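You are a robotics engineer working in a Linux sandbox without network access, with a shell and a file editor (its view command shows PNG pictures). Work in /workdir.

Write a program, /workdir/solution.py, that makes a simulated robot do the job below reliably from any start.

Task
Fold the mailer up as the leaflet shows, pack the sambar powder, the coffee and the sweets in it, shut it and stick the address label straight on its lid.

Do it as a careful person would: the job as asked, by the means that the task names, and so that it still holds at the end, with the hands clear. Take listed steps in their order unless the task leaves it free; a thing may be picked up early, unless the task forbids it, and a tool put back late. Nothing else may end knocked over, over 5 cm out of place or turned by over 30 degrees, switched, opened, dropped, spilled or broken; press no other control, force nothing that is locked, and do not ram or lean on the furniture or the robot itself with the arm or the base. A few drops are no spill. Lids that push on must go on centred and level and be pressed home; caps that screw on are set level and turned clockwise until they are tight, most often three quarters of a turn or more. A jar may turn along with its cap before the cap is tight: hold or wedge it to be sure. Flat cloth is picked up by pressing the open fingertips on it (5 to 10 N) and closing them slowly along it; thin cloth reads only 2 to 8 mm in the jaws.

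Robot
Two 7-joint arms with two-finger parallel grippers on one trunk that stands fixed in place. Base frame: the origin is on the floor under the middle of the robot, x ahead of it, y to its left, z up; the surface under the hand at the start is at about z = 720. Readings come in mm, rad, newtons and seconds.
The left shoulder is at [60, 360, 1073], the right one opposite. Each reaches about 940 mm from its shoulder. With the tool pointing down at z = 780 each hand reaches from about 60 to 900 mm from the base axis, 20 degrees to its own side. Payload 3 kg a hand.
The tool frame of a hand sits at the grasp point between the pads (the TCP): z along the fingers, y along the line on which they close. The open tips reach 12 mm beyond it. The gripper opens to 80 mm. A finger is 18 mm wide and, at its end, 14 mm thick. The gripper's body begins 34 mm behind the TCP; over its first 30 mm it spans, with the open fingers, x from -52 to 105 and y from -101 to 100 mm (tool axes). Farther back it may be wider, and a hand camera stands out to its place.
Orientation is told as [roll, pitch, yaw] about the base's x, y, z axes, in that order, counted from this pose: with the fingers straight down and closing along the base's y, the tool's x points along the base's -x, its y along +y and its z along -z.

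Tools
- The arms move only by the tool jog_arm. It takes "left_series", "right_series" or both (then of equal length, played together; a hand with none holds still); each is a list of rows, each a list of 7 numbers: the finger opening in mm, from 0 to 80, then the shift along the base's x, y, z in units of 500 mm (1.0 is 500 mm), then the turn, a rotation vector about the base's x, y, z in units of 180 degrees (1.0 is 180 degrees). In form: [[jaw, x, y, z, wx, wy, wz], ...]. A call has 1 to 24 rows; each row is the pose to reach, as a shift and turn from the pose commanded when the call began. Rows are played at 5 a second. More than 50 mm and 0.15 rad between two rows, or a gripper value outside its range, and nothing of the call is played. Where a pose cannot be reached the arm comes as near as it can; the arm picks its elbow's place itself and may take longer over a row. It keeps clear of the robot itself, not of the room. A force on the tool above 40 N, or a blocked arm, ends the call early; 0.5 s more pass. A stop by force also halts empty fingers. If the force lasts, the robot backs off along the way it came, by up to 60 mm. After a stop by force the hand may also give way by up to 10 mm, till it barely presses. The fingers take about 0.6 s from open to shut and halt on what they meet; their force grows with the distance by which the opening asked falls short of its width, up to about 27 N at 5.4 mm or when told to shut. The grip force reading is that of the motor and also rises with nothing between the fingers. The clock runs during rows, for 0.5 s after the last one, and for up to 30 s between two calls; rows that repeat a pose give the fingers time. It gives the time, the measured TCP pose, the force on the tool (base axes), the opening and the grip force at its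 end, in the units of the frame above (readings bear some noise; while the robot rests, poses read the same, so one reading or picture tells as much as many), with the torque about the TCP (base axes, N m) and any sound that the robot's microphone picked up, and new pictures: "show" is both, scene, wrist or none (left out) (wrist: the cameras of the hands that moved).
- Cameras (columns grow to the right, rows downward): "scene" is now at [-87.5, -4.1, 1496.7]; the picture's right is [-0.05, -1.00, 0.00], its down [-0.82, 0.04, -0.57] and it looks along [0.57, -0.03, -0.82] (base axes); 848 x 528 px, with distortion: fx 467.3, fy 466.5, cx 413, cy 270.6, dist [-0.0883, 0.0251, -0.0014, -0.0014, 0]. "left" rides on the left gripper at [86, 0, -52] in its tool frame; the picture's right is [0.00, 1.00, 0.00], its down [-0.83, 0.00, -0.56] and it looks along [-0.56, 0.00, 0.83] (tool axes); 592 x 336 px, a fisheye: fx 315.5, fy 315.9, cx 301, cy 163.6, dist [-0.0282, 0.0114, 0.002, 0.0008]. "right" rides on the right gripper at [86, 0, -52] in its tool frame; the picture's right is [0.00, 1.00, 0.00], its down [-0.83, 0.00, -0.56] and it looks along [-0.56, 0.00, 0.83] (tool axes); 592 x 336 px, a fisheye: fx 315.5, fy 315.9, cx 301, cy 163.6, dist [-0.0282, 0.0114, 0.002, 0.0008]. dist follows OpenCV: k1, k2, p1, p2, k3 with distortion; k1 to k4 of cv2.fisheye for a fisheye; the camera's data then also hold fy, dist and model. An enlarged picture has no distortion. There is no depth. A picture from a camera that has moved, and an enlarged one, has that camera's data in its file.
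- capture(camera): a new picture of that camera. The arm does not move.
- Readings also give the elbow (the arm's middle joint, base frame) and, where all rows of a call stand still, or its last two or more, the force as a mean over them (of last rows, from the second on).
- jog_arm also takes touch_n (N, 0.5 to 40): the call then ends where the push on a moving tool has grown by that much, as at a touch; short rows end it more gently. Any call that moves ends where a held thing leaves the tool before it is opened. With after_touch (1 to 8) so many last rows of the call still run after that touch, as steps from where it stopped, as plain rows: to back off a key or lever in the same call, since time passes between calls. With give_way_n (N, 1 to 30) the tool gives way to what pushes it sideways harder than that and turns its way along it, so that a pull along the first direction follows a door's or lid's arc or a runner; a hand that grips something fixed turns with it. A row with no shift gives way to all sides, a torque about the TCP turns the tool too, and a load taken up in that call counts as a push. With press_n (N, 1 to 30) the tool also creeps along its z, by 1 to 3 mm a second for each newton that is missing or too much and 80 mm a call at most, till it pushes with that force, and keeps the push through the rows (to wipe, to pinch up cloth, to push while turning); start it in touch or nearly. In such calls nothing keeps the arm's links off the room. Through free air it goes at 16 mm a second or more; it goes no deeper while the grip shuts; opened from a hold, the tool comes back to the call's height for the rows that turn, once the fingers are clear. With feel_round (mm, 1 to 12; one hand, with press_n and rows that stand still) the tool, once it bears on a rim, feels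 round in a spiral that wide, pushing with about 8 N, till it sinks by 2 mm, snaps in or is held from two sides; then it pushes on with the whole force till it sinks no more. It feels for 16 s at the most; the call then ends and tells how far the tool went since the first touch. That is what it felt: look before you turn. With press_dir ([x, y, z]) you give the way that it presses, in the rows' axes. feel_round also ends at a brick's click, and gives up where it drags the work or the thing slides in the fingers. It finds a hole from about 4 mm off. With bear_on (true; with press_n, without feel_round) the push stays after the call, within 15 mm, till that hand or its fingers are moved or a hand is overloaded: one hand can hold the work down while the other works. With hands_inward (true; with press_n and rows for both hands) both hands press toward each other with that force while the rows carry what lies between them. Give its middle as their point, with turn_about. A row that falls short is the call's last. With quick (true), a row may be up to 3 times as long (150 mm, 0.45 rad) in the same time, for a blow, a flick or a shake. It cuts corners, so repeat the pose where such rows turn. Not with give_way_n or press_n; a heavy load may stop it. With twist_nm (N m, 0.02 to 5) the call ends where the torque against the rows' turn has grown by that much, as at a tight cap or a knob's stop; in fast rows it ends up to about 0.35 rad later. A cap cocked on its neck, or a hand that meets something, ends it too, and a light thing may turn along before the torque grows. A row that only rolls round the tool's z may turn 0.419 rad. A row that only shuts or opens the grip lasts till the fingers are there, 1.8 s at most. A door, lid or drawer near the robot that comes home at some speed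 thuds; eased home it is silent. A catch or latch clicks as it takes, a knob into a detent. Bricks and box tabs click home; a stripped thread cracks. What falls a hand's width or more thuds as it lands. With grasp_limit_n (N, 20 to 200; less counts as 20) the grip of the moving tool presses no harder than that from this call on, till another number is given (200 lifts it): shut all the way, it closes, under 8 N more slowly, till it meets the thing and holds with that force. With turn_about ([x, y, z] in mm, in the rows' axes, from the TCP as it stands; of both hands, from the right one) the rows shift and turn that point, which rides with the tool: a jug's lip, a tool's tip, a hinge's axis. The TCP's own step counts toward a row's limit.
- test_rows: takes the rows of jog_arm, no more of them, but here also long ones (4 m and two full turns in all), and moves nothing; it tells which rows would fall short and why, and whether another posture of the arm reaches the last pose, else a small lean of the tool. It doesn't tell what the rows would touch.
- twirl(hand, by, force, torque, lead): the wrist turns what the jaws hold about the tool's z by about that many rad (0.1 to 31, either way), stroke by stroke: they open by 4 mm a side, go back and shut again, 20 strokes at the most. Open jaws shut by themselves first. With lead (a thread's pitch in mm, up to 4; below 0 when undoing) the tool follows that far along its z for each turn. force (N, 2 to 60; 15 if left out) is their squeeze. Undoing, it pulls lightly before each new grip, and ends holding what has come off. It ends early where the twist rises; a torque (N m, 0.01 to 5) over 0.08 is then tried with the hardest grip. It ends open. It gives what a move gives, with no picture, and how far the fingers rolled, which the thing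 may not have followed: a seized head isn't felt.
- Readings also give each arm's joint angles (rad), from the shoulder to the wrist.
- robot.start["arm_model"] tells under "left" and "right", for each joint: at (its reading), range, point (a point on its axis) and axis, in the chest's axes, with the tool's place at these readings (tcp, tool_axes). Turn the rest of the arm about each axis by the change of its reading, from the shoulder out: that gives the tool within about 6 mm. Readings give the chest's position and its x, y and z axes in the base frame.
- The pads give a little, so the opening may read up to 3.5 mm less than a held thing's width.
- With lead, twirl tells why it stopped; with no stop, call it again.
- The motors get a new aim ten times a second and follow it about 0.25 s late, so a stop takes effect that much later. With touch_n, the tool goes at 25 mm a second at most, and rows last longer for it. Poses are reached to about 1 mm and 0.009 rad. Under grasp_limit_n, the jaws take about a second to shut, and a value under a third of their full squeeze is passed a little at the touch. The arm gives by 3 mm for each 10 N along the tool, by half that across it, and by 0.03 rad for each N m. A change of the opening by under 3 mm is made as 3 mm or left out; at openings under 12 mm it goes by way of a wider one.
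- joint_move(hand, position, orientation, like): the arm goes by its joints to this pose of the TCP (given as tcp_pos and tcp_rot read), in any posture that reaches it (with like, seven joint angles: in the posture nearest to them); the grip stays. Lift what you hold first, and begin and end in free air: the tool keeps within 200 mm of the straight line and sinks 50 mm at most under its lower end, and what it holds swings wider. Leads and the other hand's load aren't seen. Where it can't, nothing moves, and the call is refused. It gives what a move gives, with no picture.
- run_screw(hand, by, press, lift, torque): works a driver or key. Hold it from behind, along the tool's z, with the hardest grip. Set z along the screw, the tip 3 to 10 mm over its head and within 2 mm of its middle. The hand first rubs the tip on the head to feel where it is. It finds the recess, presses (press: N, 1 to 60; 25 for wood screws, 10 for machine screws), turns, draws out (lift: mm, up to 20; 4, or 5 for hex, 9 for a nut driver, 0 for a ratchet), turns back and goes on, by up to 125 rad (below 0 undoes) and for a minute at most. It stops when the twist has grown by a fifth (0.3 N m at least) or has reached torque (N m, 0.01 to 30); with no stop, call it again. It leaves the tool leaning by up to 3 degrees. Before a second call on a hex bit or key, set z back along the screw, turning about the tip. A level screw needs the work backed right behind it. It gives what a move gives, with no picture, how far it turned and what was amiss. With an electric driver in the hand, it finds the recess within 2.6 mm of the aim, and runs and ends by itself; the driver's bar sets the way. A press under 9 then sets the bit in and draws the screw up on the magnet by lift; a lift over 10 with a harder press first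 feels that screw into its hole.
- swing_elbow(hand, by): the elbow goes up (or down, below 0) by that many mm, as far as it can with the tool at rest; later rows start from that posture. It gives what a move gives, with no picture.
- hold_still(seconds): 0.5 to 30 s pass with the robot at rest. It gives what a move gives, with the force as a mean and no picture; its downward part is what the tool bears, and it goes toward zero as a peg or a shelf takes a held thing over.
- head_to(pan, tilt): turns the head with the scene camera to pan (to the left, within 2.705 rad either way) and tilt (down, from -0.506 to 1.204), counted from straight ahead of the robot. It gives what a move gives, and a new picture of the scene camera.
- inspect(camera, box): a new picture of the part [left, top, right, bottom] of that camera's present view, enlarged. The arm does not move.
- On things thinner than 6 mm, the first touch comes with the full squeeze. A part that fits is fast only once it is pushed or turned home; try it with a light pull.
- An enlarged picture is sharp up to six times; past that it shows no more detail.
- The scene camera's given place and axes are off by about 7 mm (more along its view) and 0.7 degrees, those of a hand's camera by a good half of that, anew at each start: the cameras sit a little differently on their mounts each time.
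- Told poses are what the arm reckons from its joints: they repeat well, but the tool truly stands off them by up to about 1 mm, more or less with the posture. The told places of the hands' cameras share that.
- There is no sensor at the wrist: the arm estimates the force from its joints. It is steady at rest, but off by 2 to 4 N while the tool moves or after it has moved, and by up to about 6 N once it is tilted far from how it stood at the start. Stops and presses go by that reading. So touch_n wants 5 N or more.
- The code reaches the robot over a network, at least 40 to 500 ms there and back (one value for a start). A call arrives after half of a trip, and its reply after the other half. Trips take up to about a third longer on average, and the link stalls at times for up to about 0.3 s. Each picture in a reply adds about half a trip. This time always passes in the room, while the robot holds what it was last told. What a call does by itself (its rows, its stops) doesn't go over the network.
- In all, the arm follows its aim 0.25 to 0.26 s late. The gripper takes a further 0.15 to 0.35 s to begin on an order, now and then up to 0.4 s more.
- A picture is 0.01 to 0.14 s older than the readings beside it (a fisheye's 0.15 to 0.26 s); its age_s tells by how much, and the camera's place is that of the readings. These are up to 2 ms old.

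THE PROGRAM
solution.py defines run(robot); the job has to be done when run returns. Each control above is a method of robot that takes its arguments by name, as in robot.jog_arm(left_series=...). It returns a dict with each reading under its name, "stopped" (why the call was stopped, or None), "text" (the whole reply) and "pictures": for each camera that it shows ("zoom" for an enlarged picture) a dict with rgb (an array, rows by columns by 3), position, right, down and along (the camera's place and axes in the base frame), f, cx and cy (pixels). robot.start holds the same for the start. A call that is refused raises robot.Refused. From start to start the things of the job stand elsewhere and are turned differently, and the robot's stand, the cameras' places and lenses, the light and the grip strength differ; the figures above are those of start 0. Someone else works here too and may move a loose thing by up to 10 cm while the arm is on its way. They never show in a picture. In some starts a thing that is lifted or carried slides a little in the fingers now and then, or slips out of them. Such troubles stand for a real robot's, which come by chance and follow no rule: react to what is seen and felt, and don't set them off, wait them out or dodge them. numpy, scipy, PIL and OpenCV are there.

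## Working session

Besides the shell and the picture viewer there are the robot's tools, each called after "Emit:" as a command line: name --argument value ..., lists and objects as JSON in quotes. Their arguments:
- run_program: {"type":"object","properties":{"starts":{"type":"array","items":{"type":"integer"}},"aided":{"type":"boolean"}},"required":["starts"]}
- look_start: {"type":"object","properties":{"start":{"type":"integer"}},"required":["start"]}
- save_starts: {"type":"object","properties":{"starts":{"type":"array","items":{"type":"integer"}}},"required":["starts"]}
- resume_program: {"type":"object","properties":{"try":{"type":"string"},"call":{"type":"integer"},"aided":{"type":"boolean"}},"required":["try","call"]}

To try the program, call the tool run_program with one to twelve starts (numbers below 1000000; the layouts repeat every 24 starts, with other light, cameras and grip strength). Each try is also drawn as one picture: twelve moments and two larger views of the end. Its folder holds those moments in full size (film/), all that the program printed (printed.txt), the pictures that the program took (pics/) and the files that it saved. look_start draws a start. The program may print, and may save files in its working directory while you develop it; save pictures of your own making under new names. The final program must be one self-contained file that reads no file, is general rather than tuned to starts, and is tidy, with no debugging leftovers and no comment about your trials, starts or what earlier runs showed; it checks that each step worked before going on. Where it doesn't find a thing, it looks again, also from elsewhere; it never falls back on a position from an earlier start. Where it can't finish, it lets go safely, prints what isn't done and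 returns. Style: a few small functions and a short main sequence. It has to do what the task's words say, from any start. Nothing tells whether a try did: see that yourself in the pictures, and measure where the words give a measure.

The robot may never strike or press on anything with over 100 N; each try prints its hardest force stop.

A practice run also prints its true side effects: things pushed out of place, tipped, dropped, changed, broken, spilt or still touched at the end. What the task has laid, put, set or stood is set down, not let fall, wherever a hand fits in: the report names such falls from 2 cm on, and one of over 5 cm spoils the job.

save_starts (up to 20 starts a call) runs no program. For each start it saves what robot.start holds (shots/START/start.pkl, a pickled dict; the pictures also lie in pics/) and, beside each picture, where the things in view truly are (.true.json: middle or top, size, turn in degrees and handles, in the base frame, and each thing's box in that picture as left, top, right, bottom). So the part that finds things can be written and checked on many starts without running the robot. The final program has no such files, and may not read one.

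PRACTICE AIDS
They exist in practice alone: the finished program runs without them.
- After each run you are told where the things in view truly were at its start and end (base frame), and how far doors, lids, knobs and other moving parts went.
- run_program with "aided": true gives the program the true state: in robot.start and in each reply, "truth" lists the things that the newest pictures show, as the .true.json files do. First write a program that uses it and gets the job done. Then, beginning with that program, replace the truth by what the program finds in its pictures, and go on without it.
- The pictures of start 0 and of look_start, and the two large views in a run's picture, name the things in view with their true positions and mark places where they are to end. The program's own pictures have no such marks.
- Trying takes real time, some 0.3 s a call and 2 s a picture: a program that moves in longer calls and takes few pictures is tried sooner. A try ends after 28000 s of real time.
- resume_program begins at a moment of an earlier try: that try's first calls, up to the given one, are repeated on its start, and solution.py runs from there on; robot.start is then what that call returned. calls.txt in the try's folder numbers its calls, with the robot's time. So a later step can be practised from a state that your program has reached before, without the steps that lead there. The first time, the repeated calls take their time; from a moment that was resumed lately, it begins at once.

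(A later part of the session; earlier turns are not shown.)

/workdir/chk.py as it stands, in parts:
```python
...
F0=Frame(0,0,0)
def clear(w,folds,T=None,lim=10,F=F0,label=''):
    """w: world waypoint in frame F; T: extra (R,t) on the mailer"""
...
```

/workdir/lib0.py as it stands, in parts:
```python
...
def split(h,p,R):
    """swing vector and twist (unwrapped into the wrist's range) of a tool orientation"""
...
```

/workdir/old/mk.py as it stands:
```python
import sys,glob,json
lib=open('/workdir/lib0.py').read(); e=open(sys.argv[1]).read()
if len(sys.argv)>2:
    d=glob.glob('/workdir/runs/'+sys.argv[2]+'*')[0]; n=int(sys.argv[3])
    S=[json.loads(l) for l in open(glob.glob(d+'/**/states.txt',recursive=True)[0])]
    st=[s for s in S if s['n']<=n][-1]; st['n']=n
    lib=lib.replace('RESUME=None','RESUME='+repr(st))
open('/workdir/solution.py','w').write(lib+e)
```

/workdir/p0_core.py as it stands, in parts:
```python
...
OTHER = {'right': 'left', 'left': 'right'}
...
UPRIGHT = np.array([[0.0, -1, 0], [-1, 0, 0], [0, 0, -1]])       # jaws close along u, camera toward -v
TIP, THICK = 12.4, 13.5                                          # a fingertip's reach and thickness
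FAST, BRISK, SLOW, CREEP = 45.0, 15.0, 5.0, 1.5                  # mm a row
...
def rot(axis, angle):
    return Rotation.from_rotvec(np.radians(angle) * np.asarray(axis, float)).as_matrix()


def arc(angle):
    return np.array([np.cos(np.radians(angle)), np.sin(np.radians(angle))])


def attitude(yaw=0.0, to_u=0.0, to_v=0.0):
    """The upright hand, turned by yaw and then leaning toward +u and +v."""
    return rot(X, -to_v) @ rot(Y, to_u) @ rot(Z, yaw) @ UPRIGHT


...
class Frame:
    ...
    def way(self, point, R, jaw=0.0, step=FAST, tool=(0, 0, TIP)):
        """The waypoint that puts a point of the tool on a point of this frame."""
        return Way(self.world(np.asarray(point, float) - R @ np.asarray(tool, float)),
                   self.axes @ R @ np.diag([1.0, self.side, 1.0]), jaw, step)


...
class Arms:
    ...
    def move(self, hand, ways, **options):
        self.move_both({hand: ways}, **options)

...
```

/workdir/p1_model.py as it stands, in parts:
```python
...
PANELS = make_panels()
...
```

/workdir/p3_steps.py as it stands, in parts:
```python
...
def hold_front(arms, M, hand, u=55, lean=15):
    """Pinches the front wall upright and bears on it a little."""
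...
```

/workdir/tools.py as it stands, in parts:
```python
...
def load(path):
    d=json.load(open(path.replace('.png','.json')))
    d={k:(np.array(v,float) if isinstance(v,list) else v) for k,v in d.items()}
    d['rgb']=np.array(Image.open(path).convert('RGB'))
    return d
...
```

```bash
cd /workdir && cat p3_steps.py p4_pack.py m2.py m1.py
```

```text
# ---------------------------------------------------------------- holding and moving the mailer

def hover(F, u=230, v=-30, z=170):
    return F.way((u, v, z), UPRIGHT)


def pressing(F, u, v, R, jaw, depth):
    """Waypoints that set the fingertips down on the flat card and press."""
    tool = foremost(R, -Z, jaw)
    return [F.way((u, v, z), R, jaw, step, tool) for z, step in ((130, FAST), (30, 25), (7, 8), (3 - depth, CREEP))]


def lift_off(arms, hand, by=110):
    return [arms.raised(hand, 12, 4), arms.raised(hand, by)]


def carried(way, start, goal):
    """Waypoints that take a hand along while the mailer's frame goes from start to goal."""
    point, R = start.local(way.p), start.axes.T @ way.R
    scale = np.array([1, 1, 4])
    return [Frame(*pose / scale).way(point, R, way.jaw, tool=(0, 0, 0))
            for pose in between([start.pose * scale, goal.pose * scale], 12)]


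def drag(arms, M, goal):
    """Slides the flat blank under the fingertips of both hands."""
    arms.move_both({hand: pressing(M.of(hand), 125, 0, attitude(25 * SIDE[hand]), 0, 4) for hand in SIDE})
    arms.move_both({hand: carried(arms.at[hand], M, goal) for hand in SIDE})
    arms.move_both({hand: lift_off(arms, hand) + [hover(goal.of(hand))] for hand in SIDE})


def hold_front(arms, M, hand, u=55, lean=15):
    """Pinches the front wall upright and bears on it a little."""
    F, R = M.of(hand), attitude(90, lean)
    arms.move(hand, [F.way((u + 90, -75, 130), R, 50), F.way((u + lean, -60, 100), R, 50), F.way((u, -57, 39), R, 50, BRISK)]
              + [F.way((u, -54.5, 39), R, jaw) for jaw in (30, 15, 0, 0)] + [F.way((u, -54.5, 36), R, 0, CREEP)])
    if not 1.5 < arms.gap(hand) < 5:
        raise Trouble('the front wall is not in the jaws')


def let_go(arms, M, hand):
    F = M.of(hand)
    arms.move(hand, arms.jaws(hand, 45, 45))
    arms.move(hand, [arms.raised(hand, 70, 25), F.way((190, -70, 150), attitude(60, 10)), hover(F)])


def tipping(F, way, angles):
    """Waypoints that tip the held mailer onto the flap on the holder's side."""
    pivot = F.world((165, 0, 0))
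    turns = [rot(F.axes[:, 1], F.side * angle) for angle in angles]
    return [Way(pivot + R @ (way.p - pivot) + min(angle, 4) * Z, R @ way.R, 0, FAST) for R, angle in zip(turns, angles)]


# ---------------------------------------------------------------- folding

def pry_front(arms, M):
    """Lifts the front wall by the friction of a fingertip's corner on its edge."""
    F, R = M.of('right'), attitude(-25, 0, 2)
    tool = foremost(R, Y)

    def at(angle, reach, z, step):
        c, s = arc(angle)
        return F.way((40, -54 + min(3, angle / 10) - reach * c - 1.8 * s, 1.5 + z + reach * s - 1.8 * c), R, 0, step, tool)

    arms.move('right', [at(0, 76, 90, FAST), at(0, 76, 25, 25), at(0, 76, 6, 8), at(0, 74, 1.5, CREEP), at(0, 62.5, 1.5, CREEP),
                        at(0, 62.5, -1.2, CREEP), at(0, 62.5, -1.2, CREEP)])
    arms.move('right', [at(a, np.interp(a, [20, 50], [62.5, 64]), 0, SLOW) for a in [1, 2, *range(4, 68, 3)]])
    arms.move('right', [at(67, 76, 0, 4), at(67, 95, 0, BRISK), at(15, 100, 0, FAST)])


def crease_front(arms, M):
    F = M.of('right')

    def at(angle, reach, step=BRISK):
        c, s = arc(angle)
        R = attitude(0, 0, -np.interp(angle, [90, 135], [20, 28]))
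        return F.way((50, -54 - reach * c - 1.5 * s, 1.5 + reach * s - 1.5 * c), R, 0, step, (-9, 0, TIP))

    arms.move('right', [at(10, 92), at(10, 72)] + [at(*key) for key in between([(10, 72), (40, 50), (60, 50)], 5)]
              + [at(a, 50) for a in (70, 80, 90, 100, 110, 120, 128, 133, 136, 138, 140)])
    arms.wait(8)
    arms.move('right', [at(a, 50) for a in range(123, 50, -12)] + [at(55, 120, FAST), hover(F)])


def fold_front(arms, eyes, M):
    R = rot(Z, -26.5) @ attitude(0, 0, 35)
    arms.move('left', pressing(M.of('left'), -15, 30, R, 60, 7))
    pry_front(arms, M)
    M = eyes.mailer(M, 'pried')
    crease_front(arms, M)
    arms.move('left', lift_off(arms, 'left') + [hover(M.of('left'))])


def behind_back(angle, reach, u):
    """A point on the outside of the back wall or of the lid in line with it."""
    c, s = arc(angle)
    return np.array([u, 54 + reach * c + 1.5 * s, 1.5 + reach * s - 1.5 * c])


def raise_back(arms, eyes, M):
    """Tips the blank to get a finger under the tuck flap, and swings lid and back wall up by it."""
    L, F = M.of('left'), M.of('right')

    def fork(angle, reach, u, follow, swing, lean, step=FAST):
        return F.way(behind_back(angle, reach, u), rot(X, follow) @ rot(Z, swing) @ attitude(0, lean), 80, step, (0, -40, TIP))

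    hold_front(arms, M, 'left', 30, 5)
    grip = arms.at['left']
    arms.move_both({'left': tipping(L, grip, range(3, 16, 3)), 'right': [fork(40, 230, 190, 0, 0, 30)]})
    eyes.peek(M, 'tipped', v=100)
    arms.move('right', [fork(20, 210, 165, 0, 0, 55), fork(9, 202, 140, 0, 0, 55, 20), fork(9, 202, 54, 0, 0, 55, BRISK)])
    arms.move('left', tipping(L, grip, (12, 9, 6, 4, 2, 1)))
    arms.move('left', arms.jaws('left', 45, 45))
    arms.move('left', [arms.raised('left', 70, 25)] + pressing(L, 40, -20, attitude(0, 15, 8), 40, 7))
    eyes.peek(M, 'handed over', v=100)
    keys = [(9, 202, 54, 0, 0, 55), (15, 204, 54, 8, 8, 64), (40, 210, 53, 36, 32, 78), (65, 211, 50, 62, 50, 88), (75, 211, 50, 70, 52, 90)]
    arms.move('right', [fork(*key) for key in between(keys, 7)])
    eyes.peek(M, '75', v=100, cams=['left'])
    arms.move('right', [fork(*key) for key in between([keys[-1], (38, 211, 50, 36, 36, 80)], 8)])
    arms.move('left', lift_off(arms, 'left') + pressing(L, 196, 0, attitude(90, 15), 70, 9))
    eyes.peek(M, 'moved', v=100)
    keys = [(38, 211, 50, 36, 36, 80), (65, 211, 45, 62, 58, 88), (85, 211, 40, 80, 72, 90), (120, 208, 35, 80, 75, 90)]
    for a, b in zip(keys, keys[1:]):
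        arms.move('right', [fork(*key) for key in between([a, b], 7)])
        eyes.peek(M, f'{b[0]}', v=100, cams=['left'])
    arms.wait(3)
    arms.move('right', [fork(a, 210, 35, 80, 75, 90) for a in range(112, 50, -8)] + [fork(56, 265, 35, 70, 75, 90, 25)])


def crease_back(arms, eyes, M):
    F = M.of('right')

    def at(angle, reach, lean, step=FAST):
        return F.way(behind_back(angle, reach, 15), attitude(90, 5, lean), 0, step, (0, THICK, TIP))

    arms.move('right', arms.jaws('right', 40, 0) + [at(55, 262, 25), at(53, 210, 25, 20)] + [at(a, 206, 25 + (a - 55) / 7) for a in range(55, 128, 8)]
              + [at(130, 85, 35, 20), at(134, 64, 32, 10), at(148, 64, 26, 2.5)])
    eyes.peek(M, 'over', cams=['left'])
    arms.wait(10)
    arms.move('right', [at(134, 64, 32, 10), at(130, 85, 35, 20)] + [at(a, 206, 25 + (a - 55) / 7, 30) for a in range(124, 70, -8)]
              + [at(74, 280, 20), F.way((230, 60, 290), attitude(90)), F.way((280, 0, 250), attitude(90))])


def fold_back_ear(arms, eyes, M, hand):
    F = M.of(hand)

    def at(angle, reach, z, turn, out, behind, jaw, step=BRISK):
        c, s = arc(angle)
        return F.way((90 + reach * c + 1.5 * s, 57 - reach * s + 1.5 * c, z), rot(Z, -turn) @ attitude(90, out, behind),
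                     jaw, step, (-9, -jaw / 2, TIP))

    keys = [(-20, 38, 35, -12, 36, -3, 80), (0, 36, 35, -8, 37, 0, 78), (25, 36, 38, 25, 37, 7, 60), (50, 37, 40, 43, 34, 15, 58),
            (65, 36, 41, 58, 31, 15, 55), (90, 30, 41, 78, 26, 15, 50), (100, 29, 41, 82, 24, 14, 48),
            (120, 31, 41, 86, 24, 12, 46), (140, 35, 41, 88, 24, 12, 44), (158, 42, 41, 88, 24, 12, 44)]
    arms.move(hand, [at(-10, 120, 130, -12, 30, -3, 80, FAST), at(-16, 62, 58, -12, 36, -3, 80, 25)] + [at(*key) for key in between(keys, 10)])
    arms.wait(4)
    arms.move(hand, [at(a, r, 41, 88, 20, 12, 44) for a, r in ((140, 38), (120, 35), (95, 32), (70, 35))] + [at(70, 55, 100, 90, 10, 12, 44, 25)])


def fold_front_ear(arms, eyes, M, hand):
    F = M.of(hand)

    def at(u, v, z=30, step=BRISK):
        return F.way((u, v, z), attitude(0, 12), 0, step)

    arms.move(hand, [at(138, -94, 100, FAST), at(138, -94), at(138, -48), at(126, -18), at(98, -14), at(68, -24, step=8)])
    arms.wait(4)
    arms.move(hand, [at(98, -18), at(122, -20), at(126, -20, 105, 25), hover(F)])


def square_back(arms, eyes, M, hand):
    """Pushes the back wall upright, so that its ear lies low enough for the wall to roll over it."""
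    F = M.of(hand)

    def at(angle, reach, step=20):
        return F.way(behind_back(angle, reach, 45), attitude(0, 0, 15), 0, step, (9, 0, TIP))

    arms.move(hand, [F.way((230, 20, 280), UPRIGHT), at(66, 285, FAST), at(66, 208), at(97, 208, 10)])
    eyes.peek(M, 'squared', cams=['left'])
    arms.wait(3)
    arms.move(hand, [at(78, 208, 8), at(78, 275), F.way((230, 20, 280), UPRIGHT), hover(F)])


def raise_side(arms, eyes, M, hand):
    F, holder = M.of(hand), OTHER[hand]

    def under(angle, reach, lean, jaw, step=20):
        c, s = arc(angle)
        return F.way((93 + reach * c + 1.5 * s, -14, 1.5 + reach * s - 1.5 * c), attitude(0, lean), jaw, step, (0, -jaw / 2, TIP))

    grip = arms.at[holder]
    arms.move_both({holder: tipping(M.of(holder), grip, (2, 4, 6, 8)), hand: [under(35, 195, 20, 70, FAST)]})
    arms.move(hand, [under(8, 160, 28, 70), under(9.5, 135, 28, 70, 8), under(13, 133, 28, 70, 8)])
    eyes.peek(M, 'hooked', u=120 * F.side)
    arms.move_both({holder: tipping(M.of(holder), grip, (6, 4, 2, 1, 0)), hand: [under(20, 130, 25, 70, 4)]})
    eyes.peek(M, 'lowered', u=120 * F.side)
    keys = [(20, 130, 25, 70), (50, 122, 15, 60), (75, 118, 8, 45), (94, 118, 0, 45)]
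    arms.move(hand, [under(*key) for key in between(keys, 7)])
    eyes.peek(M, 'raised', u=60 * F.side)
    arms.wait(3)
    arms.move(hand, [under(a, 122, 8, 60) for a in range(85, 34, -10)] + [under(38, 175, 10, 60), F.way((215, -14, 150), attitude(0, 25))])
    eyes.peek(M, 'rest', u=60 * F.side)


def roll_side(arms, eyes, M, hand):
    F = M.of(hand)

    def at(u, z, lean, jaw, step=10):
        return F.way((u, -12, z), attitude(0, lean), jaw, step, (0, jaw / 2, TIP))

    arms.move(hand, [at(215, 92, 25, 0, 20), at(182, 92, 25, 0), at(145, 108, 18, 0), at(110, 112, 8, 20), at(86, 106, 0, 60), at(68, 90, 0, 70)])
    eyes.peek(M, 'over', u=60 * F.side, half=70)
    arms.move(hand, [at(62, 70, 0, 70, SLOW), at(62, 52, 0, 60, SLOW)]
              + [at(*key) for key in between([(62, 52, 0, 60), (62, 48, 0, 36), (68, 36, 0, 29), (72, 28, 0, 25)], 4)])
    eyes.peek(M, 'narrow', u=60 * F.side, half=70)
    arms.move(hand, [at(79, 28, 0, 16)] + [at(88.5, 28, 0, 0)] * 4)
    eyes.peek(M, 'shut', u=60 * F.side, half=70)
    arms.move(hand, [at(89.5, 21, 0, 0, CREEP)] + [at(89.5 - lean / 6, 21, lean, 0) for lean in (-2, -4, -6, -7)])
    eyes.peek(M, 'rolled', u=60 * F.side, half=70)
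    arms.move(hand, arms.jaws(hand, 13, 13, 13) + [at(83, 21, 0, 13)])
    arms.move(hand, arms.jaws(hand, 40, 40) + [at(69.5, 34, 0, 40, 4), at(69.5, 110, 0, 40, 25), hover(F)])


# ---------------------------------------------------------------- packing and shutting

def pick(arms, C):
    """Takes a carton by the upper part of its long sides."""
    arms.move('left', [C.way((0, 0, 90), UPRIGHT, 72), C.way((0, 0, 40), UPRIGHT, 72, 25), C.way((0, 0, 18), UPRIGHT, 72, 8)])
    arms.move('left', arms.jaws('left', 52, 0), grasp_limit_n=20)
    arms.move('left', [arms.raised('left', 30, 8)])


def put(arms, eyes, M, u):
    """Sets the carton in the box. The hand is wider than the box, so it leans away from the near wall."""
    R, z = attitude(0, -17 * np.sign(u)), 18 if u else 27
    arms.move('left', [arms.raised('left', 55, 20), M.way((u, -25, 110), R, 0, 25), M.way((u, 3, 95), R, 0, BRISK),
                       M.way((0.9 * u, 3, z + 14), R, 0, BRISK), M.way((u, 3, z), R, 0, 3)])
    eyes.peek(M, 'down', half=70, cams=['left'])
    arms.move('left', arms.jaws('left', 48, 48))
    arms.move('left', [M.way((0.95 * u, 3, z + 22), R, 48, 4), M.way((0.9 * u, -15, 120), R, 48, 25), M.way((-200, -40, 130), UPRIGHT, 72)])


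def fold_wing(arms, eyes, M, hand):
    F = M.of(hand)

    def at(angle, reach, z, turn, out, behind, jaw, step=BRISK):
        c, s = arc(angle)
        return F.way((81.3 + reach * c + 1.5 * s, 54 - reach * s + 1.5 * c, z), rot(Z, -turn) @ attitude(90, out, behind),
                     jaw, step, (-9, -jaw / 2, TIP))

    keys = [(-16, 50, 122, 0, 30, 0, 60), (0, 48, 122, 0, 30, 0, 60), (50, 48, 122, 45, 30, 8, 55), (90, 48, 122, 78, 28, 12, 50),
            (120, 48, 124, 88, 26, 12, 46), (163, 50, 126, 88, 24, 12, 44)]
    arms.move(hand, [at(-10, 130, 200, 0, 25, 0, 60, FAST), at(-14, 75, 145, 0, 30, 0, 60, 25)] + [at(*key) for key in between(keys[:3], 10)])
    eyes.peek(M, 'wing 50', half=80, cams=[OTHER[hand]])
    arms.move(hand, [at(*key) for key in between(keys[2:], 10)])
    eyes.peek(M, 'wing', half=80, cams=[hand])
    arms.wait(8)
    arms.move(hand, [at(a, 49, 124, 88, 24, 12, 44) for a in (145, 125, 105, 85, 75)] + [at(75, 70, 185, 90, 10, 12, 44, 25), hover(F, z=200)])


def on_lid(shut, along, deep):
    """A point so far along the lid and so far inside it, with the lid swung forward from upright by shut."""
    c, s = arc(shut)
    return np.array([0, 55 - along * s - deep * c, 69.8 + along * c - deep * s])


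def on_tuck(shut, fold, reach, outside=0.0):
    c, s = arc(fold)
    return on_lid(shut, 104.5 + reach * c + outside * s, reach * s - outside * c)


def crease_tuck(arms, eyes, M):
    def at(fold, reach, jaw, step=BRISK):
        return M.way(on_tuck(2, fold, reach) + 15 * X - min(2, fold / 10) * Z, rot(X, fold) @ attitude(90, 15), jaw, step)

    arms.move('right', [M.way((200, 0, 270), attitude(60), 50), at(0, 95, 50, FAST), at(0, 34, 50)] + [at(0, 34, jaw) for jaw in (25, 0, 0)])
    eyes.peek(M, 'pinched', half=80, cams=['left'])
    arms.move('right', [at(fold, 34, 0) for fold in range(0, 76, 5)])
    eyes.peek(M, 'tuck', half=80, cams=['left'])
    arms.wait(5)
    arms.move('right', [at(fold, 34, 0) for fold in range(70, 39, -6)] + [at(40, 34, 40)] * 2 + [at(40, 90, 40)])


def shut_lid(arms, eyes, M):
    def cage(shut, fold, jaw=None, step=BRISK):
        rear, front = on_lid(shut, 46, -1.5), on_tuck(shut, 111, 42, 1.5)
        lean = np.degrees(np.arctan2(front[2] - rear[2], rear[1] - front[1]))
        jaw = jaw or np.linalg.norm(front - rear)
        return M.way(on_tuck(shut, fold, 42, 1.5), attitude(90, 0, lean), jaw, step, (0, jaw / 2, TIP))

    def push(shut, along, lean, above=0.0, step=SLOW):
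        return M.way(on_lid(shut, along, -1.5 - above), attitude(90, 0, lean), 80, step, (0, -40, TIP))

    first = cage(2, 25, 80)
    arms.move('right', [first._replace(p=first.p + 50 * Z), first] + [cage(*key, 80) for key in between([(2, 25), (4, 70), (8, 111)], 6)])
    eyes.peek(M, 'pressed', half=80, cams=['left'])
    arms.move('right', [cage(8, 111, jaw) for jaw in (74, 68, 63, None, None)])
    for a, b in ((8, 24), (24, 44), (44, 52), (52, 64)):
        arms.move('right', [cage(shut, 111) for shut in range(a, b + 1, 2)])
        eyes.peek(M, f'cage {b}', half=80, cams=['left', 'right'])
    arms.move('right', [push(64, 46, 0), push(64, 46, 0)] + [push(shut, 46, 8) for shut in range(66, 91, 3)])
    eyes.peek(M, 'down', half=80, cams=['left'])
    arms.wait(8)
    arms.move('right', [push(90, 46, 8, 15, 2), push(90, 46, 8, 100, 25), hover(M)])
def main(arms,eyes,M):
    arms.reply=arms.robot.swing_elbow(hand='left',by=130); log(arms.reply['left_elbow'],arms.reply['left_joint angles'])
    arms.robot.capture(camera='scene'); T=arms.robot.truth
    for name,u in (('sambar powder',46),('coffee',-46),('sweets',0)):
        t=T[name]; yaw=(t['yaw']-90-M.pose[2]+90)%180-90+M.pose[2]
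        pick(arms,Frame(*t['centre'][:2],yaw)); log(name,arms.gap('left'),arms.force('left'))
        put(arms,eyes,M,u); M=eyes.mailer(M,'put')
        t=T[name]; log(M.local(t['centre']).round(),t['yaw'],t['tilt'])
    arms.move('left',[hover(M.of('left'))],grasp_limit_n=200)
    for hand in SIDE:
        hold_front(arms,M,OTHER[hand]); fold_wing(arms,eyes,M,hand); let_go(arms,M,OTHER[hand]); M=eyes.mailer(M,'WING')
def main(arms,eyes,M):
    home=Frame(450,0,-90)
    arms.move_both({h:[hover(home.of(h),330,0,260)] for h in SIDE})
    M=eyes.mailer(M,'start')
    goal=Frame(470,M.pose[1],-100)
    drag(arms,M,goal); M=eyes.mailer(goal,'dragged')
    fold_front(arms,eyes,M); M=eyes.mailer(M,'FRONT')
    fold_back(arms,eyes,M); M=eyes.mailer(M,'BACK')
```

```bash
cd /workdir && cat dev.py mk.py fake.py t3.py lg mv.py tr.py
```

```text
# ================================================================ development harness
import json, time
RESUME=None
PREC=0
LOG=open('log.txt','w')
def log(*a): print(*a,file=LOG,flush=True)
class Spy:
    def __init__(s,robot):
        s._r=robot; s.start=robot.start; s.Refused=robot.Refused; s.n=RESUME['n'] if RESUME else 0; s.truth={}; s.arms=None; s.fresh=[]; s.extra=lambda:None
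        s.note(robot.start)
    def note(s,r):
        s.fresh=r.get('truth') or []
        for t in s.fresh: s.truth[t['name']]=t
    def save(s):
        if s.arms:
            st={h:[w.p.tolist(),w.R.tolist(),float(w.jaw)] for h,w in s.arms.at.items()}; st['n']=s.n
            st['q']={h:list(s.arms.reply[h+'_joint angles']) for h in SIDE}; st['elbow']={h:list(s.arms.reply[h+'_elbow']) for h in SIDE}
            st['extra']=s.extra()
            with open('states.txt','a') as f: print(json.dumps(st),file=f)
    def __getattr__(s,name):
        def call(**kw):
            s.save(); r=getattr(s._r,name)(**kw); s.n+=1; s.note(r)
            std=('stopped in','stops so far','t:','left_','right_','left joints','right joints','chest','head')
            extra=[l for l in r['text'].split('\n') if l.strip() and not l.startswith(std)]
            if r.get('stopped'): log(f'  [{s.n}] STOP',str(r['stopped'])[:110])
            if extra and name not in('capture','inspect','head_to'): log(f'  [{s.n}] ||',' / '.join(extra).replace('hand out of reach, approached as far as the arm can','SHORT')[:220])
            if s.fresh and r.get('pictures'):
                with open('truth.txt','a') as f: print(json.dumps({'n':s.n,'truth':s.fresh}),file=f)
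            return r
        return call
def short(n): return ''.join(w[0] for w in n.split()[1:]).upper() if len(n.split())>2 and 'tuck' not in n else n.split()[1]
def report(arms,M,tag,things):
    o=f"[{arms.robot.n}] {tag} t={arms.reply['t']:.0f}"; fm=lambda a,n=0:' '.join(f'{x:.{n}f}' for x in a)
    for h in('left','right'):
        q=arms.reply[h+'_joint angles']
        o+=f" |{h[0]} F({fm(M.axes.T@arms.force(h))}) g{arms.gap(h):.1f}"+(f" q5={q[4]:.1f} q6={q[5]:.1f}" if abs(q[4])>1.6 or q[5]<0.1 else '')
    o+=' | '+' '.join(sorted(f"{short(t['name'])}={t['now']:.{PREC}f}" for t in things.values() if 'now' in t and abs(t['now'])>1.6))
    t=things.get('mailer')
    if t: o+=f" M({fm(t['centre'])} {t['yaw']:.0f}"+(f" tilt {t['tilt']})" if t['tilt'] else ')')
    log(o)
class TrueEyes:
    def __init__(s,arms):
        s.arms=arms; s.r=arms.robot; s.cam=s.r.start['pictures'].get('scene') or s.r.capture(camera='scene')['pictures']['scene']
    def peek(s,M,tag,u=0,v=0,half=100,cams=()):
        pic=s.cam; d=M.world((u,v,40))-pic['position']; z=d@pic['along']
        c=np.array([pic['f']*(d@pic['right'])/z+pic['cx'],pic['f']*(d@pic['down'])/z+pic['cy']])
        s.r.inspect(camera='scene',box=[int(b) for b in(max(0,c[0]-half*1.6),max(0,c[1]-half),min(848,c[0]+half*1.6),min(528,c[1]+half))])
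        T={t['name']:t for t in s.r.fresh}
        for c in cams:
            s.r.capture(camera=c); T.update({t['name']:t for t in s.r.fresh})
        report(s.arms,M,tag,T); return T
    def mailer(s,M,tag=''):
        t=s.peek(M,tag,v=30,half=110,cams=('left','right'))['mailer']
        return Frame(*t['centre'][:2],t['yaw'])
def run(robot):
    spy=Spy(robot); arms=spy.arms=Arms(spy)
    if RESUME:
        for h in SIDE: arms.at[h]=Way(np.array(RESUME[h][0]),np.array(RESUME[h][1]),RESUME[h][2],FAST)
    eyes=TrueEyes(arms)
    if 'mailer' not in spy.truth: eyes.mailer(Frame(480,0,-90))
    t=spy.truth['mailer']; M=Frame(*t['centre'][:2],t['yaw'])
    try: main(arms,eyes,M)
    except Trouble as e:
        log('TROUBLE',str(e)[:100]); eyes.mailer(M,'end')
def trace(arms,eyes,M,every=3,u=0,v=0,half=80,cams=()):
    """makes every move stop and peek each few rows"""
    play=arms.play
    def slow(rows,options):
        n=len(next(iter(rows.values()))); k=min(n,every)
        r=play({h:w[:k] for h,w in rows.items()},options)
        h=list(rows)[-1]; w=arms.at[h]
        eyes.peek(M,f"{h[0]}{M.local(w.p+TIP*w.R[:,2]).round().astype(int)}",u,v,half,cams)
        return k if r==24 else r
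    arms.play=slow
def untrace(arms): del arms.play
import sys,glob,json
src=''.join(open(f).read() for f in sorted(glob.glob('/workdir/p[0-8]_*.py')))+open('/workdir/dev.py').read()+open(sys.argv[1]).read()
if len(sys.argv)>2:
    d=glob.glob('/workdir/runs/'+sys.argv[2]+'*')[0]; n=int(sys.argv[3])
    S=[json.loads(l) for l in open(d+'/states.txt')]
    st=[s for s in S if s['n']<=n][-1]; st['n']=n
    src=src.replace('RESUME=None','RESUME='+repr(st))
open('/workdir/solution.py','w').write(src)
"""dry run of solution.py: checks row limits, sums time"""
import pickle,json,sys,os,numpy as np
os.makedirs('/tmp/fake',exist_ok=True); os.chdir('/tmp/fake')
G={}; exec(open('/workdir/solution.py').read(),G)
from scipy.spatial.transform import Rotation
class R:
    class Refused(Exception): pass
    def __init__(s):
        s.start=pickle.load(open('/workdir/shots/5/start.pkl','rb')); s.start['truth']=json.load(open('/workdir/shots/5/pics/000_scene.true.json'))['things']; s.r=dict(s.start); s.r['text']='a click'[:0]; s.t=0
    def out(s): s.r=dict(s.r); s.r['t']=s.t; return s.r
    def jog_arm(s,**kw):
        n=0
        for h in('left','right'):
            if h+'_series' in kw:
                A=np.array([[0]*7]+kw[h+'_series']); n=len(A)-1; assert n<=24
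                assert np.linalg.norm(np.diff(A[:,1:4],axis=0),axis=1).max()*500<=50
                Q=Rotation.from_rotvec(A[:,4:]*np.pi); assert (Q[1:]*Q[:-1].inv()).magnitude().max()<=0.15
                s.r[h+'_finger_gap']=max(2.7,A[-1,0])
        s.t+=n*0.2+0.7; return s.out()
    def hold_still(s,seconds): s.t+=seconds; return s.out()
    def capture(s,**kw): s.t+=0.2; return s.out()
    inspect=joint_move=head_to=capture
r=R(); G['run'](r); print('time',round(r.t)); print(open('log.txt').read()[-200:])
from chk import *
exec(open('p3_steps.py').read()); exec(open('p4_pack.py').read())
BOXF={k:90 for k in PANELS if k.split()[-1] in('front','back','ear','outer','top','inner')}
F=F0
def at(angle, reach, z, turn, out, behind, jaw, step=BRISK):
        c, s = arc(angle)
        return F.way((81.3 + reach * c + 1.5 * s, 54 - reach * s + 1.5 * c, z), rot(Z, -turn) @ attitude(90, out, behind), jaw, step, (-9, -jaw / 2, TIP))
for k in [(-16, 50, 122, 0, 30, 0, 60), (0, 48, 122, 0, 30, 0, 60), (50, 48, 122, 45, 30, 8, 55), (90, 48, 122, 78, 28, 12, 50),(120, 48, 124, 88, 26, 12, 46), (163, 50, 126, 88, 24, 12, 44)]:
    clear(at(*k),{**BOXF,'right wing':min(158,max(0,k[0]))},label=str(k),lim=15)
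clear(F.way((55,-54.5,39),attitude(90,15),45),{**BOXF,'right wing':90},label='holder',lim=15)
for u in (46,0): clear(F.way((u,3,18 if u else 27),attitude(0,-17*np.sign(u)),48),BOXF,label='put',lim=15)
#!/bin/bash
n=${1:-$(ls /workdir/runs | tail -1 | cut -c1-3)}
for d in /workdir/runs/$n*; do echo "== $(basename $d)"; cat $d/log.txt; grep -A8 Traceback $d/printed.txt; done
import sys
from tools import *
import argparse
a=argparse.ArgumentParser(); a.add_argument('sel',nargs='*'); a.add_argument('-r'); a.add_argument('-c',type=int,default=3); a.add_argument('-w',type=int,default=560); a.add_argument('-o',default='v/a.png'); a.add_argument('-f',action='store_true')
a.add_argument('-n',type=int); a=a.parse_args()
r=glob.glob('/workdir/runs/'+a.r+'*')[0] if a.r else lastrun()
P=sorted(glob.glob(r+('/film/*.png' if a.f else '/pics/*.png')))
if not a.f: P=[p for p in P if not os.path.basename(p).startswith('000')]
if a.n: P=P[-a.n:]
if a.sel:
    Q=[]
    for s in a.sel:
        if ':' in s:
            lo,hi=[int(x) if x else None for x in s.split(':')]; Q+=P[lo:hi]
        else: Q+=[p for p in P if s in os.path.basename(p)]
    P=Q
print(r,[os.path.basename(p) for p in P]); montage(P,a.o,min(a.c,len(P)),a.w)
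import sys,json,glob
from chk import *
d=glob.glob('/workdir/runs/'+sys.argv[1]+'*')[0]; ns=[int(a) for a in sys.argv[2:]]
for l in open(d+'/truth.txt'):
    r=json.loads(l)
    if r['n'] in ns:
        T={t['name']:t for t in r['truth']}; m=T.get('mailer')
        if m: M=Frame(*m['centre'][:2],m['yaw'])
        print(r['n'],'; '.join(f"{n.replace('mailer ','')} {M.local(t['centre']).round().astype(int)} {t.get('now','')}" for n,t in T.items() if 'mailer' in n and 'centre' in t))
```

```bash
cd /workdir && cat chk.py tools.py jq.py
```

```text
"""offline clearance + arm checks"""
exec(open('/workdir/p0_core.py').read()); exec(open('/workdir/p1_model.py').read())
import pickle
_S={}
for n,(par,pt,ax,ol) in PANELS.items():
    ol=np.array(ol,float); P=[]
    for a,b in zip(ol,np.roll(ol,-1,0)): P+=list(np.linspace(a,b,int(np.linalg.norm(b-a)/1.5)+2))
    lo,hi=ol.min(0),ol.max(0)
    P+=[(u,v) for u in np.arange(lo[0],hi[0],3) for v in np.arange(lo[1],hi[1],3) if cv2.pointPolygonTest(ol.astype(np.float32),(float(u),float(v)),False)>0]
    _S[n]=np.c_[np.array(P),np.full(len(P),1.5)]
def sbox(q,lo,hi):
    d=np.maximum(np.array(lo)-q,q-np.array(hi)); return np.linalg.norm(np.maximum(d,0),axis=1)+np.minimum(d.max(1),0)
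BOX={'palm':[((-21,-101,-60),(21,101,-34)),((-31,-101,-100),(31,101,-60))],'block':[((-52,-16,-82),(-28,16,-45))],'cam':[((75,-16,-85),(108,16,-50)),((25,-7,-85),(75,7,-58))]}
def sdf(q,j):
    o={k:np.min([sbox(q,*b) for b in B],0) for k,B in BOX.items()}
    for nm,s in(('fout',-1),('fin',1)):
        y=s*q[:,1]-j/2; d=np.c_[np.abs(q[:,0])-9,np.maximum(-y,(y-13.5-0.31*(12.4-q[:,2]))*0.955),np.maximum(q[:,2]-12.4,-34-q[:,2])]
        o[nm]=np.linalg.norm(np.maximum(d,0),axis=1)+np.minimum(d.max(1),0)
    d=np.c_[np.hypot(q[:,0],q[:,1])-np.where(q[:,2]<-150,55,44),np.maximum(q[:,2]+100,-290-q[:,2])]
    o['wrist']=np.linalg.norm(np.maximum(d,0),axis=1)+np.minimum(d.max(1),0)
    return o
def hand_pts(j):
    P=[(x,y,z) for B in BOX.values() for lo,hi in B for x in(lo[0],hi[0]) for y in(lo[1],hi[1]) for z in(lo[2],hi[2])]
    return np.array(P,float)
F0=Frame(0,0,0)
def clear(w,folds,T=None,lim=10,F=F0,label=''):
    """w: world waypoint in frame F; T: extra (R,t) on the mailer"""
    po=panel_poses(folds); out=[]
    for n in PANELS:
        R,t=po[n]; P=_S[n]@R.T+t
        if T: P=P@T[0].T+T[1]
        q=(F.world(P)-w.p)@w.R
        for k,d in sdf(q,w.jaw).items():
            if d.min()-1.5<lim: out.append((d.min()-1.5,k,n))
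    H=F.local(hand_pts(w.jaw)@w.R.T+w.p); low=H[H[:,2]<80]
    print(label,f'zmin {H[:,2].min():.0f} umax(z<80) {low[:,0].max() if len(low) else 0:.0f} |',', '.join(f'{k}-{n.replace("right ","R").replace("left ","L")} {d:.0f}' for d,k,n in sorted(out)))
AM=pickle.load(open('/workdir/shots/5/start.pkl','rb'))['arm_model']
def fk(hand,q):
    m=AM[hand]; R=np.eye(3); t=np.zeros(3); A=[];P=[]
    for i in range(7):
        a=R@np.array(m['axis'][i]); p=R@np.array(m['point'][i])+t; A.append(a); P.append(p)
        Q=Rotation.from_rotvec(a*(q[i]-m['at'][i])).as_matrix(); R=Q@R; t=Q@(t-p)+p
    tcp=R@np.array(m['tcp'])+t; A=np.array(A); P=np.array(P)
    return tcp+[0,0,1073],R@np.array(m['tool_axes']).T,np.vstack([np.cross(A,tcp-P).T/300,A.T]),P+[0,0,1073]
def ik(hand,w,q,n=30):
    rg=np.array(AM[hand]['range']); q=np.array(q,float)
    for i in range(n):
        p,R,J,_=fk(hand,q); e=np.r_[(w.p-p)/300,Rotation.from_matrix(w.R@R.T).as_rotvec()]
        if np.linalg.norm(e)<1e-3: break
        q=np.clip(q+J.T@np.linalg.solve(J@J.T+0.002*np.eye(6),e*min(1,0.2/np.linalg.norm(e))),rg[:,0],rg[:,1])
    return q,np.linalg.norm(e)*300
def kids(name):
    out=[name]
    for n,v in PANELS.items():
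        if v[0] in out: out.append(n)
    return out
def settle(w,folds,name,hi,lo,T=None):
    for a in np.arange(hi,lo,-0.5):
        f=dict(folds); f[name]=a; po=panel_poses(f)
        P=np.vstack([_S[n]@po[n][0].T+po[n][1] for n in kids(name)])
        if T: P=P@T[0].T+T[1]
        if min(d.min() for d in sdf((F0.world(P)-w.p)@w.R,w.jaw).values())<1.5: break
    return f,a
def cloud(folds):
    po=panel_poses(folds); return {n:F0.world(_S[n][::2]@po[n][0].T+po[n][1]) for n in PANELS}
def margin(w,C,push):
    """least clearance, not counting the pushing finger on its panel (which must not pierce it)"""
    A=np.vstack([P for n,P in C.items() if n!=push[1]]); q=(A-w.p)@w.R; q=q[np.abs(q[:,1])<130]
    m=min(d.min() for d in sdf(q,w.jaw).values())-1.5
    D=sdf((C[push[1]]-w.p)@w.R,w.jaw); pen=D.pop(push[0]).min()-1.5
    m=min(m,min(d.min() for k,d in D.items() if k[0]!='f')-1.5,F0.local(hand_pts(0)@w.R.T+w.p)[:,2].min()-10)
    return m,pen
import numpy as np, json, cv2, glob, os
from PIL import Image
def load(path):
    d=json.load(open(path.replace('.png','.json')))
    d={k:(np.array(v,float) if isinstance(v,list) else v) for k,v in d.items()}
    d['rgb']=np.array(Image.open(path).convert('RGB'))
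    return d
def project(pic,P):
    P=np.asarray(P,float)-pic['position']
    x,y,z=P@pic['right'],P@pic['down'],P@pic['along']
    z=np.maximum(z,1e-6)
    x,y=x/z,y/z
    m=pic.get('model')
    if m=='fisheye':
        r=np.hypot(x,y)+1e-12; t=np.arctan(r); k=pic['dist']
        s=t*(1+k[0]*t**2+k[1]*t**4+k[2]*t**6+k[3]*t**8)/r
        x,y=x*s,y*s
    elif m is not None and 'dist' in pic:
        k1,k2,p1,p2,k3=pic['dist']; r2=x*x+y*y; s=1+k1*r2+k2*r2**2+k3*r2**3
        x,y=x*s+2*p1*x*y+p2*(r2+2*x*x), y*s+p1*(r2+2*y*y)+2*p2*x*y
    return np.stack([pic['f']*x+pic['cx'],pic.get('fy',pic['f'])*y+pic['cy']],-1)
def ortho(pic,o,yaw,ur,vr,z,s=2):
    u=np.arange(ur[0],ur[1],1/s); v=np.arange(vr[1],vr[0],-1/s)
    U,V=np.meshgrid(u,v); c,sn=np.cos(yaw),np.sin(yaw)
    P=np.stack([o[0]+c*U-sn*V,o[1]+sn*U+c*V,np.full_like(U,z)],-1)
    q=project(pic,P).astype(np.float32)
    return cv2.remap(pic['rgb'],q[...,0],q[...,1],cv2.INTER_CUBIC)
def grid(img,ur,vr,s,step=20):
    img=img.copy(); ov=img.copy()
    for u in range(int(np.ceil(ur[0]/step))*step,int(ur[1]),step):
        x=int((u-ur[0])*s); cv2.line(ov,(x,0),(x,img.shape[0]),(0,255,255),1); cv2.putText(img,str(u),(x+1,10),0,0.35,(255,255,0),1); cv2.putText(ov,str(u),(x+1,10),0,0.35,(255,255,0),1)
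    for v in range(int(np.ceil(vr[0]/step))*step,int(vr[1]),step):
        y=int((vr[1]-v)*s); cv2.line(ov,(0,y),(img.shape[1],y),(0,255,255),1); cv2.putText(img,str(v),(0,y-1),0,0.35,(255,255,0),1); cv2.putText(ov,str(v),(0,y-1),0,0.35,(255,255,0),1)
    return cv2.addWeighted(img,0.75,ov,0.25,0)
def lastrun():
    return sorted(glob.glob('/workdir/runs/*'),key=os.path.getmtime)[-1]
def montage(paths,out,cols=2,w=None):
    ims=[Image.open(p).convert('RGB') for p in paths]
    from PIL import ImageDraw
    if w: ims=[i.resize((w,int(i.height*w/i.width)),Image.LANCZOS) for i in ims]
    W=max(i.width for i in ims);H=max(i.height for i in ims)
    rows=(len(ims)+cols-1)//cols
    m=Image.new('RGB',(W*cols,H*rows))
    for k,i in enumerate(ims):
        ImageDraw.Draw(i).text((3,3),os.path.basename(paths[k])[:-4],fill=(255,255,0))
        m.paste(i,((k%cols)*W,(k//cols)*H))
    m.save(out)
import sys,json,glob,numpy as np
d=glob.glob('/workdir/runs/'+sys.argv[1]+'*')[0]; h=sys.argv[2]; last=None
for l in open(d+'/states.txt'):
    s=json.loads(l); q=np.round(s['q'][h],2)
    if last is None or abs(q-last).max()>0.15: print(s['n'],q,np.round(s['elbow'][h]),np.round(s[h][0])); last=q
```

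View /workdir/start0/pics/000_scene.png

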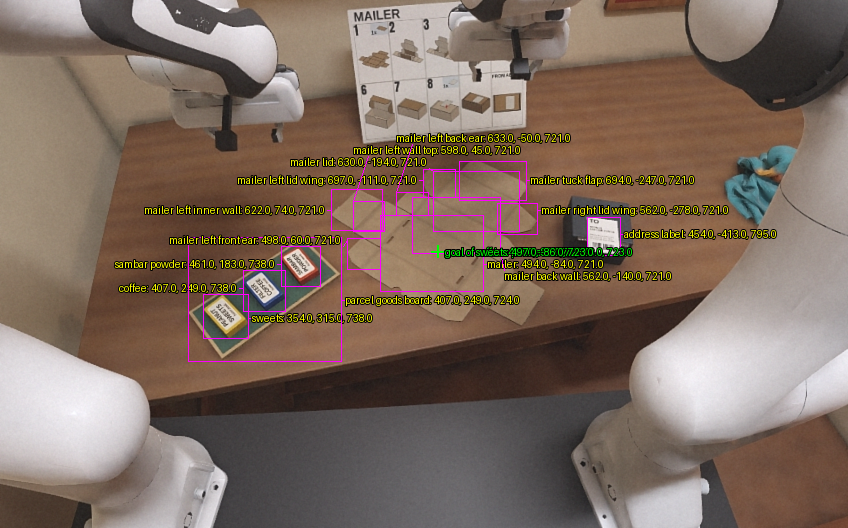

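```bash
cd /workdir && ls runs | tail -3; ls runs/058*/ runs/058*/pics | tail -30; ./lg 058 | tail -8; python3 mv.py -n 3 -w 560 -c 3
```

```text
056_start5
057_start5
058_start5
222_zoom.json
222_zoom.png
226_zoom.json
226_zoom.png
227_zoom.json
227_zoom.png
228_left.json
228_left.png
229_right.json
229_right.png
231_zoom.json
231_zoom.png
233_zoom.json
233_zoom.png
236_zoom.json
236_zoom.png
238_zoom.json
238_zoom.png
241_zoom.json
241_zoom.png
242_left.json
242_left.png
243_right.json
243_right.png
246_zoom.json
246_zoom.png
247_left.json
247_left.png
248_right.json
248_right.png
[188] RAISED t=324 |l F(0 2 -2) g0.0 |r F(3 -0 12) g2.7 q5=-1.7 q6=0.9 | BW=89 FW=90 RBE=90 RIW=90 ROW=90 RWT=89 M(470 -87 722 -90)
[190] over t=330 |l F(-2 1 0) g70.0 |r F(4 0 11) g2.7 q5=-1.7 q6=0.9 | FW=90 LBE=90 LFE=90 LIW=12 LOW=90 LWT=53 RIW=90 ROW=90 RWT=89 M(470 -87 721 -90)
[192] narrow t=335 |l F(1 1 0) g24.7 |r F(2 0 12) g2.7 q5=-1.7 q6=0.9 | FW=90 LBE=89 LFE=90 LIW=62 LOW=89 LWT=98 RBE=90 RIW=90 ROW=90 RWT=89 M(470 -87 721 -90)
[194] shut t=337 |l F(-5 2 5) g9.2 |r F(3 -0 10) g2.7 q5=-1.7 q6=0.9 | FW=90 LBE=90 LFE=90 LIW=108 LOW=90 LWT=72 RBE=90 RIW=90 ROW=90 RWT=89 M(470 -88 721 -90)
  [195] || heard: click, click
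[196] rolled t=340 |l F(-9 -1 22) g10.2 |r F(4 0 10) g2.7 q5=-1.7 q6=0.9 | FW=90 LBE=90 LFE=90 LIW=101 LOW=90 LWT=80 RBE=90 RIW=90 ROW=90 RWT=89 M(470 -88 721 -90)
[201] ROLLED t=347 |l F(0 1 -1) g0.0 |r F(3 -0 10) g2.7 q5=-1.7 q6=0.9 | BW=89 FW=90 LFE=90 LIW=90 RBE=90 RIW=90 ROW=90 RWT=89 M(470 -88 722 -90)
[206] BOX t=353 |l F(0 0 -1) g0.0 |r F(0 -1 -1) g0.0 | LFE=90 LIW=90 LOW=90 LWT=90 RIW=90 ROW=90 RWT=89 M(470 -88 721 -90)
/workdir/runs/058_start5 ['246_zoom.png', '247_left.png', '248_right.png']
```

View /workdir/v/a.png

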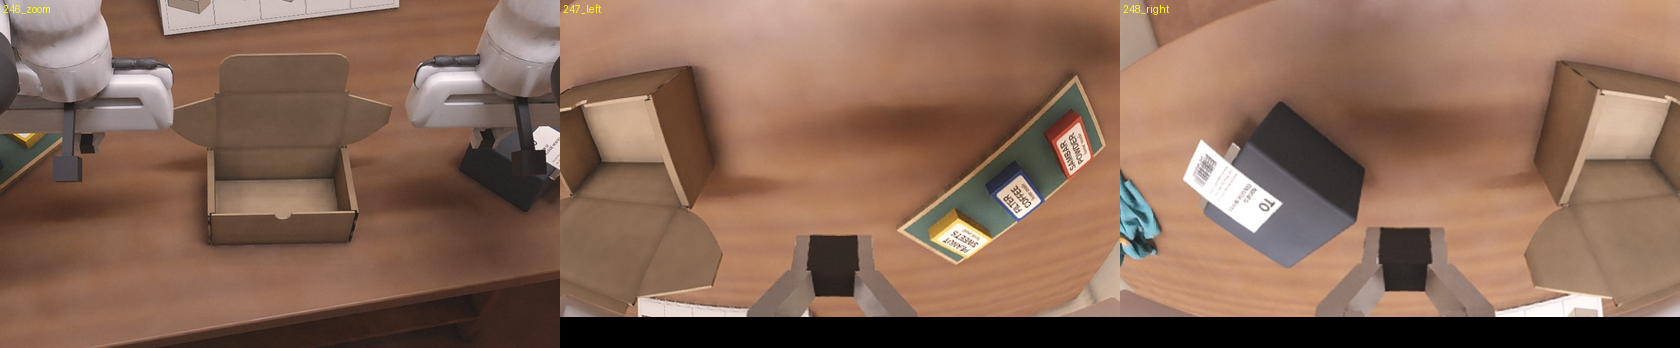

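```bash
cd /workdir && cat > t3.py <<'E'
from chk import *
exec(open('p3_steps.py').read()); exec(open('p4_pack.py').read())
BOXF={k:90 for k in PANELS if k.split()[-1] in('front','back','ear','outer','top','inner')}
F=F0
def at(angle, reach, z, turn, out, behind, jaw, step=BRISK):
        c, s = arc(angle)
        return F.way((81.3 + reach * c + 1.5 * s, 54 - reach * s + 1.5 * c, z), rot(Z, -turn) @ attitude(90, out, behind), jaw, step, (-9, -jaw / 2, TIP))
if __name__=='__main__':
  for k in [(163, 50, 126, 88, 24, 12, 44),(163, 50, 126, 88, 30, 12, 44),(163, 50, 126, 88, 34, 12, 44)]:
    clear(at(*k),{**BOXF,'right wing':min(158,max(0,k[0]))},label=str(k),lim=15)
  for u,lean,tv in((25,0,0),(20,5,0),(30,5,0),(40,0,0),(30,10,0)):
    clear(F.way((u,-54.5,39),attitude(90,lean,tv),45),{**BOXF,'right wing':95},label=f'holder {u} {lean}',lim=15)
  for tv in(-6,-10):
    for u in (46,0): clear(F.way((u,2,18 if u else 27),rot(Y,-17*np.sign(u))@attitude(0,0,tv),48),BOXF,label=f'put {tv}',lim=15)
E
python3 t3.py 2>&1 | tail -20
```

```text
(163, 50, 126, 88, 24, 12, 44) zmin 136 umax(z<80) 0 | fout-Rwing -3, block-tuck -1, fout-lid 14, palm-Rwing 15
(163, 50, 126, 88, 30, 12, 44) zmin 123 umax(z<80) 0 | fout-Rwing -3, block-tuck 6, fout-lid 14
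(163, 50, 126, 88, 34, 12, 44) zmin 114 umax(z<80) 0 | fout-Rwing -3, block-tuck 11, fout-lid 14
holder 25 0 zmin 85 umax(z<80) 0 | palm-lid 6, palm-front 15
holder 20 5 zmin 83 umax(z<80) 0 | palm-lid 6, palm-front 13, palm-Rwing 14, palm-back 14
holder 30 5 zmin 83 umax(z<80) 0 | palm-Rwing 4, palm-lid 6, palm-front 13, wrist-Rwing 14, palm-back 14
holder 40 0 zmin 85 umax(z<80) 0 | palm-Rwing 3, palm-lid 6, wrist-Rwing 14, palm-front 15
holder 30 10 zmin 81 umax(z<80) 0 | palm-Rwing -5, palm-lid 6, wrist-Rwing 8, palm-front 11, palm-back 12
put -6 zmin 31 umax(z<80) 46 | fout-Rinner 2, fout-Rtop 2, fin-base 4, palm-Rinner 4, palm-Rtop 4, block-lid 5, block-back 6, palm-Router 6, fout-Rfront ear 6, fout-Rback ear 7, cam-front 7, palm-Linner 8, palm-Ltop 8, fout-Router 9, palm-Rfront ear 10, wrist-tuck 13, palm-Lfront ear 13, palm-Lback ear 14, palm-front 14
put -6 zmin 71 umax(z<80) 101 | palm-Linner -1, palm-Ltop -1, palm-Rinner -1, palm-Rtop -1, palm-Louter -1, palm-Router -1, palm-Lfront ear 5, palm-Rfront ear 5, block-lid 5, palm-Lback ear 11, palm-Rback ear 11, wrist-tuck 13
put -10 zmin 29 umax(z<80) 49 | fout-Rinner 2, fout-Rtop 2, palm-Rtop 2, palm-Rinner 2, fin-base 3, palm-Router 4, cam-front 4, fout-Rfront ear 6, fout-Rback ear 7, palm-Rfront ear 7, palm-front 8, palm-Linner 8, palm-Ltop 8, fout-Router 9, block-lid 9, block-back 11, palm-Lfront ear 13, palm-Lback ear 15
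put -10 zmin 69 umax(z<80) 101 | palm-Linner -3, palm-Ltop -3, palm-Rinner -3, palm-Rtop -3, palm-Louter -3, palm-Router -3, palm-Lfront ear 1, palm-Rfront ear 1, block-lid 9, palm-Lback ear 14, palm-Rback ear 14
```

```bash
cd /workdir && python3 - <<'E'
s=open('p4_pack.py').read()
s=s.replace('''    arms.move('left', [C.way((0, 0, 90), UPRIGHT, 72), C.way((0, 0, 40), UPRIGHT, 72, 25), C.way((0, 0, 18), UPRIGHT, 72, 8)])''',
'''    R = attitude(0, 0, -5)
    arms.move('left', [C.way((0, 0, 90), R, 72), C.way((0, 0, 40), R, 72, 25), C.way((0, 0, 18), R, 72, 8)])''')
s=s.replace("R, z = attitude(0, -17 * np.sign(u)), 18 if u else 27","R, z = rot(Y, -17 * np.sign(u)) @ attitude(0, 0, -5), 19 if u else 29")
s=s.replace(", 3, 95)",", 1, 95)").replace(", 3, z",", 1, z")
s=s.replace("(120, 48, 124, 88, 26, 12, 46), (163, 50, 126, 88, 24, 12, 44)]","(120, 48, 124, 88, 30, 12, 46), (163, 50, 126, 88, 34, 12, 44)]").replace("at(a, 49, 124, 88, 24, 12, 44)","at(a, 49, 124, 88, 32, 12, 44)")
open('p4_pack.py','w').write(s)
s=open('m2.py').read()
s=s.replace("hold_front(arms,M,OTHER[hand]);","hold_front(arms,M,OTHER[hand],*((55,15) if hand=='right' else (22,5)));")
open('m2.py','w').write(s)
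s=open('fake.py').read().replace("inspect=joint_move=head_to=capture","inspect=joint_move=head_to=swing_elbow=capture"); open('fake.py','w').write(s)
E
python3 -c "
import json;print([t for t in json.load(open('shots/5/pics/000_scene.true.json'))['things'] if t['name'] in('coffee','address label')])"
python3 mk.py m2.py 058 206 && python3 fake.py 2>&1 | tail -5
```

```text
[{'name': 'coffee', 'centre': [558.0, 342.0, 738.0], 'size': [76.0, 44.0, 18.0], 'yaw': -131.0, 'tilt': 0, 'foot_top_z': [729.0, 747.0], 'box': [230, 246, 268, 279]}, {'name': 'address label', 'centre': [505.0, -467.0, 795.0], 'size': [60.0, 85.0, 0.0], 'yaw': -46.0, 'tilt': 0, 'foot_top_z': [794.0, 796.0], 'box': [600, 238, 649, 276]}]
time 128
(0 0 0) g55.0 |r F(0 0 0) g2.7 |  M(489 -22 721 -83)
[269] wing t=111 |l F(0 0 0) g44.0 |r F(0 0 0) g2.7 |  M(489 -22 721 -83)
[276] WING t=128 |l F(0 0 0) g2.7 |r F(0 0 0) g2.7 |  M(489 -22 721 -83)
```

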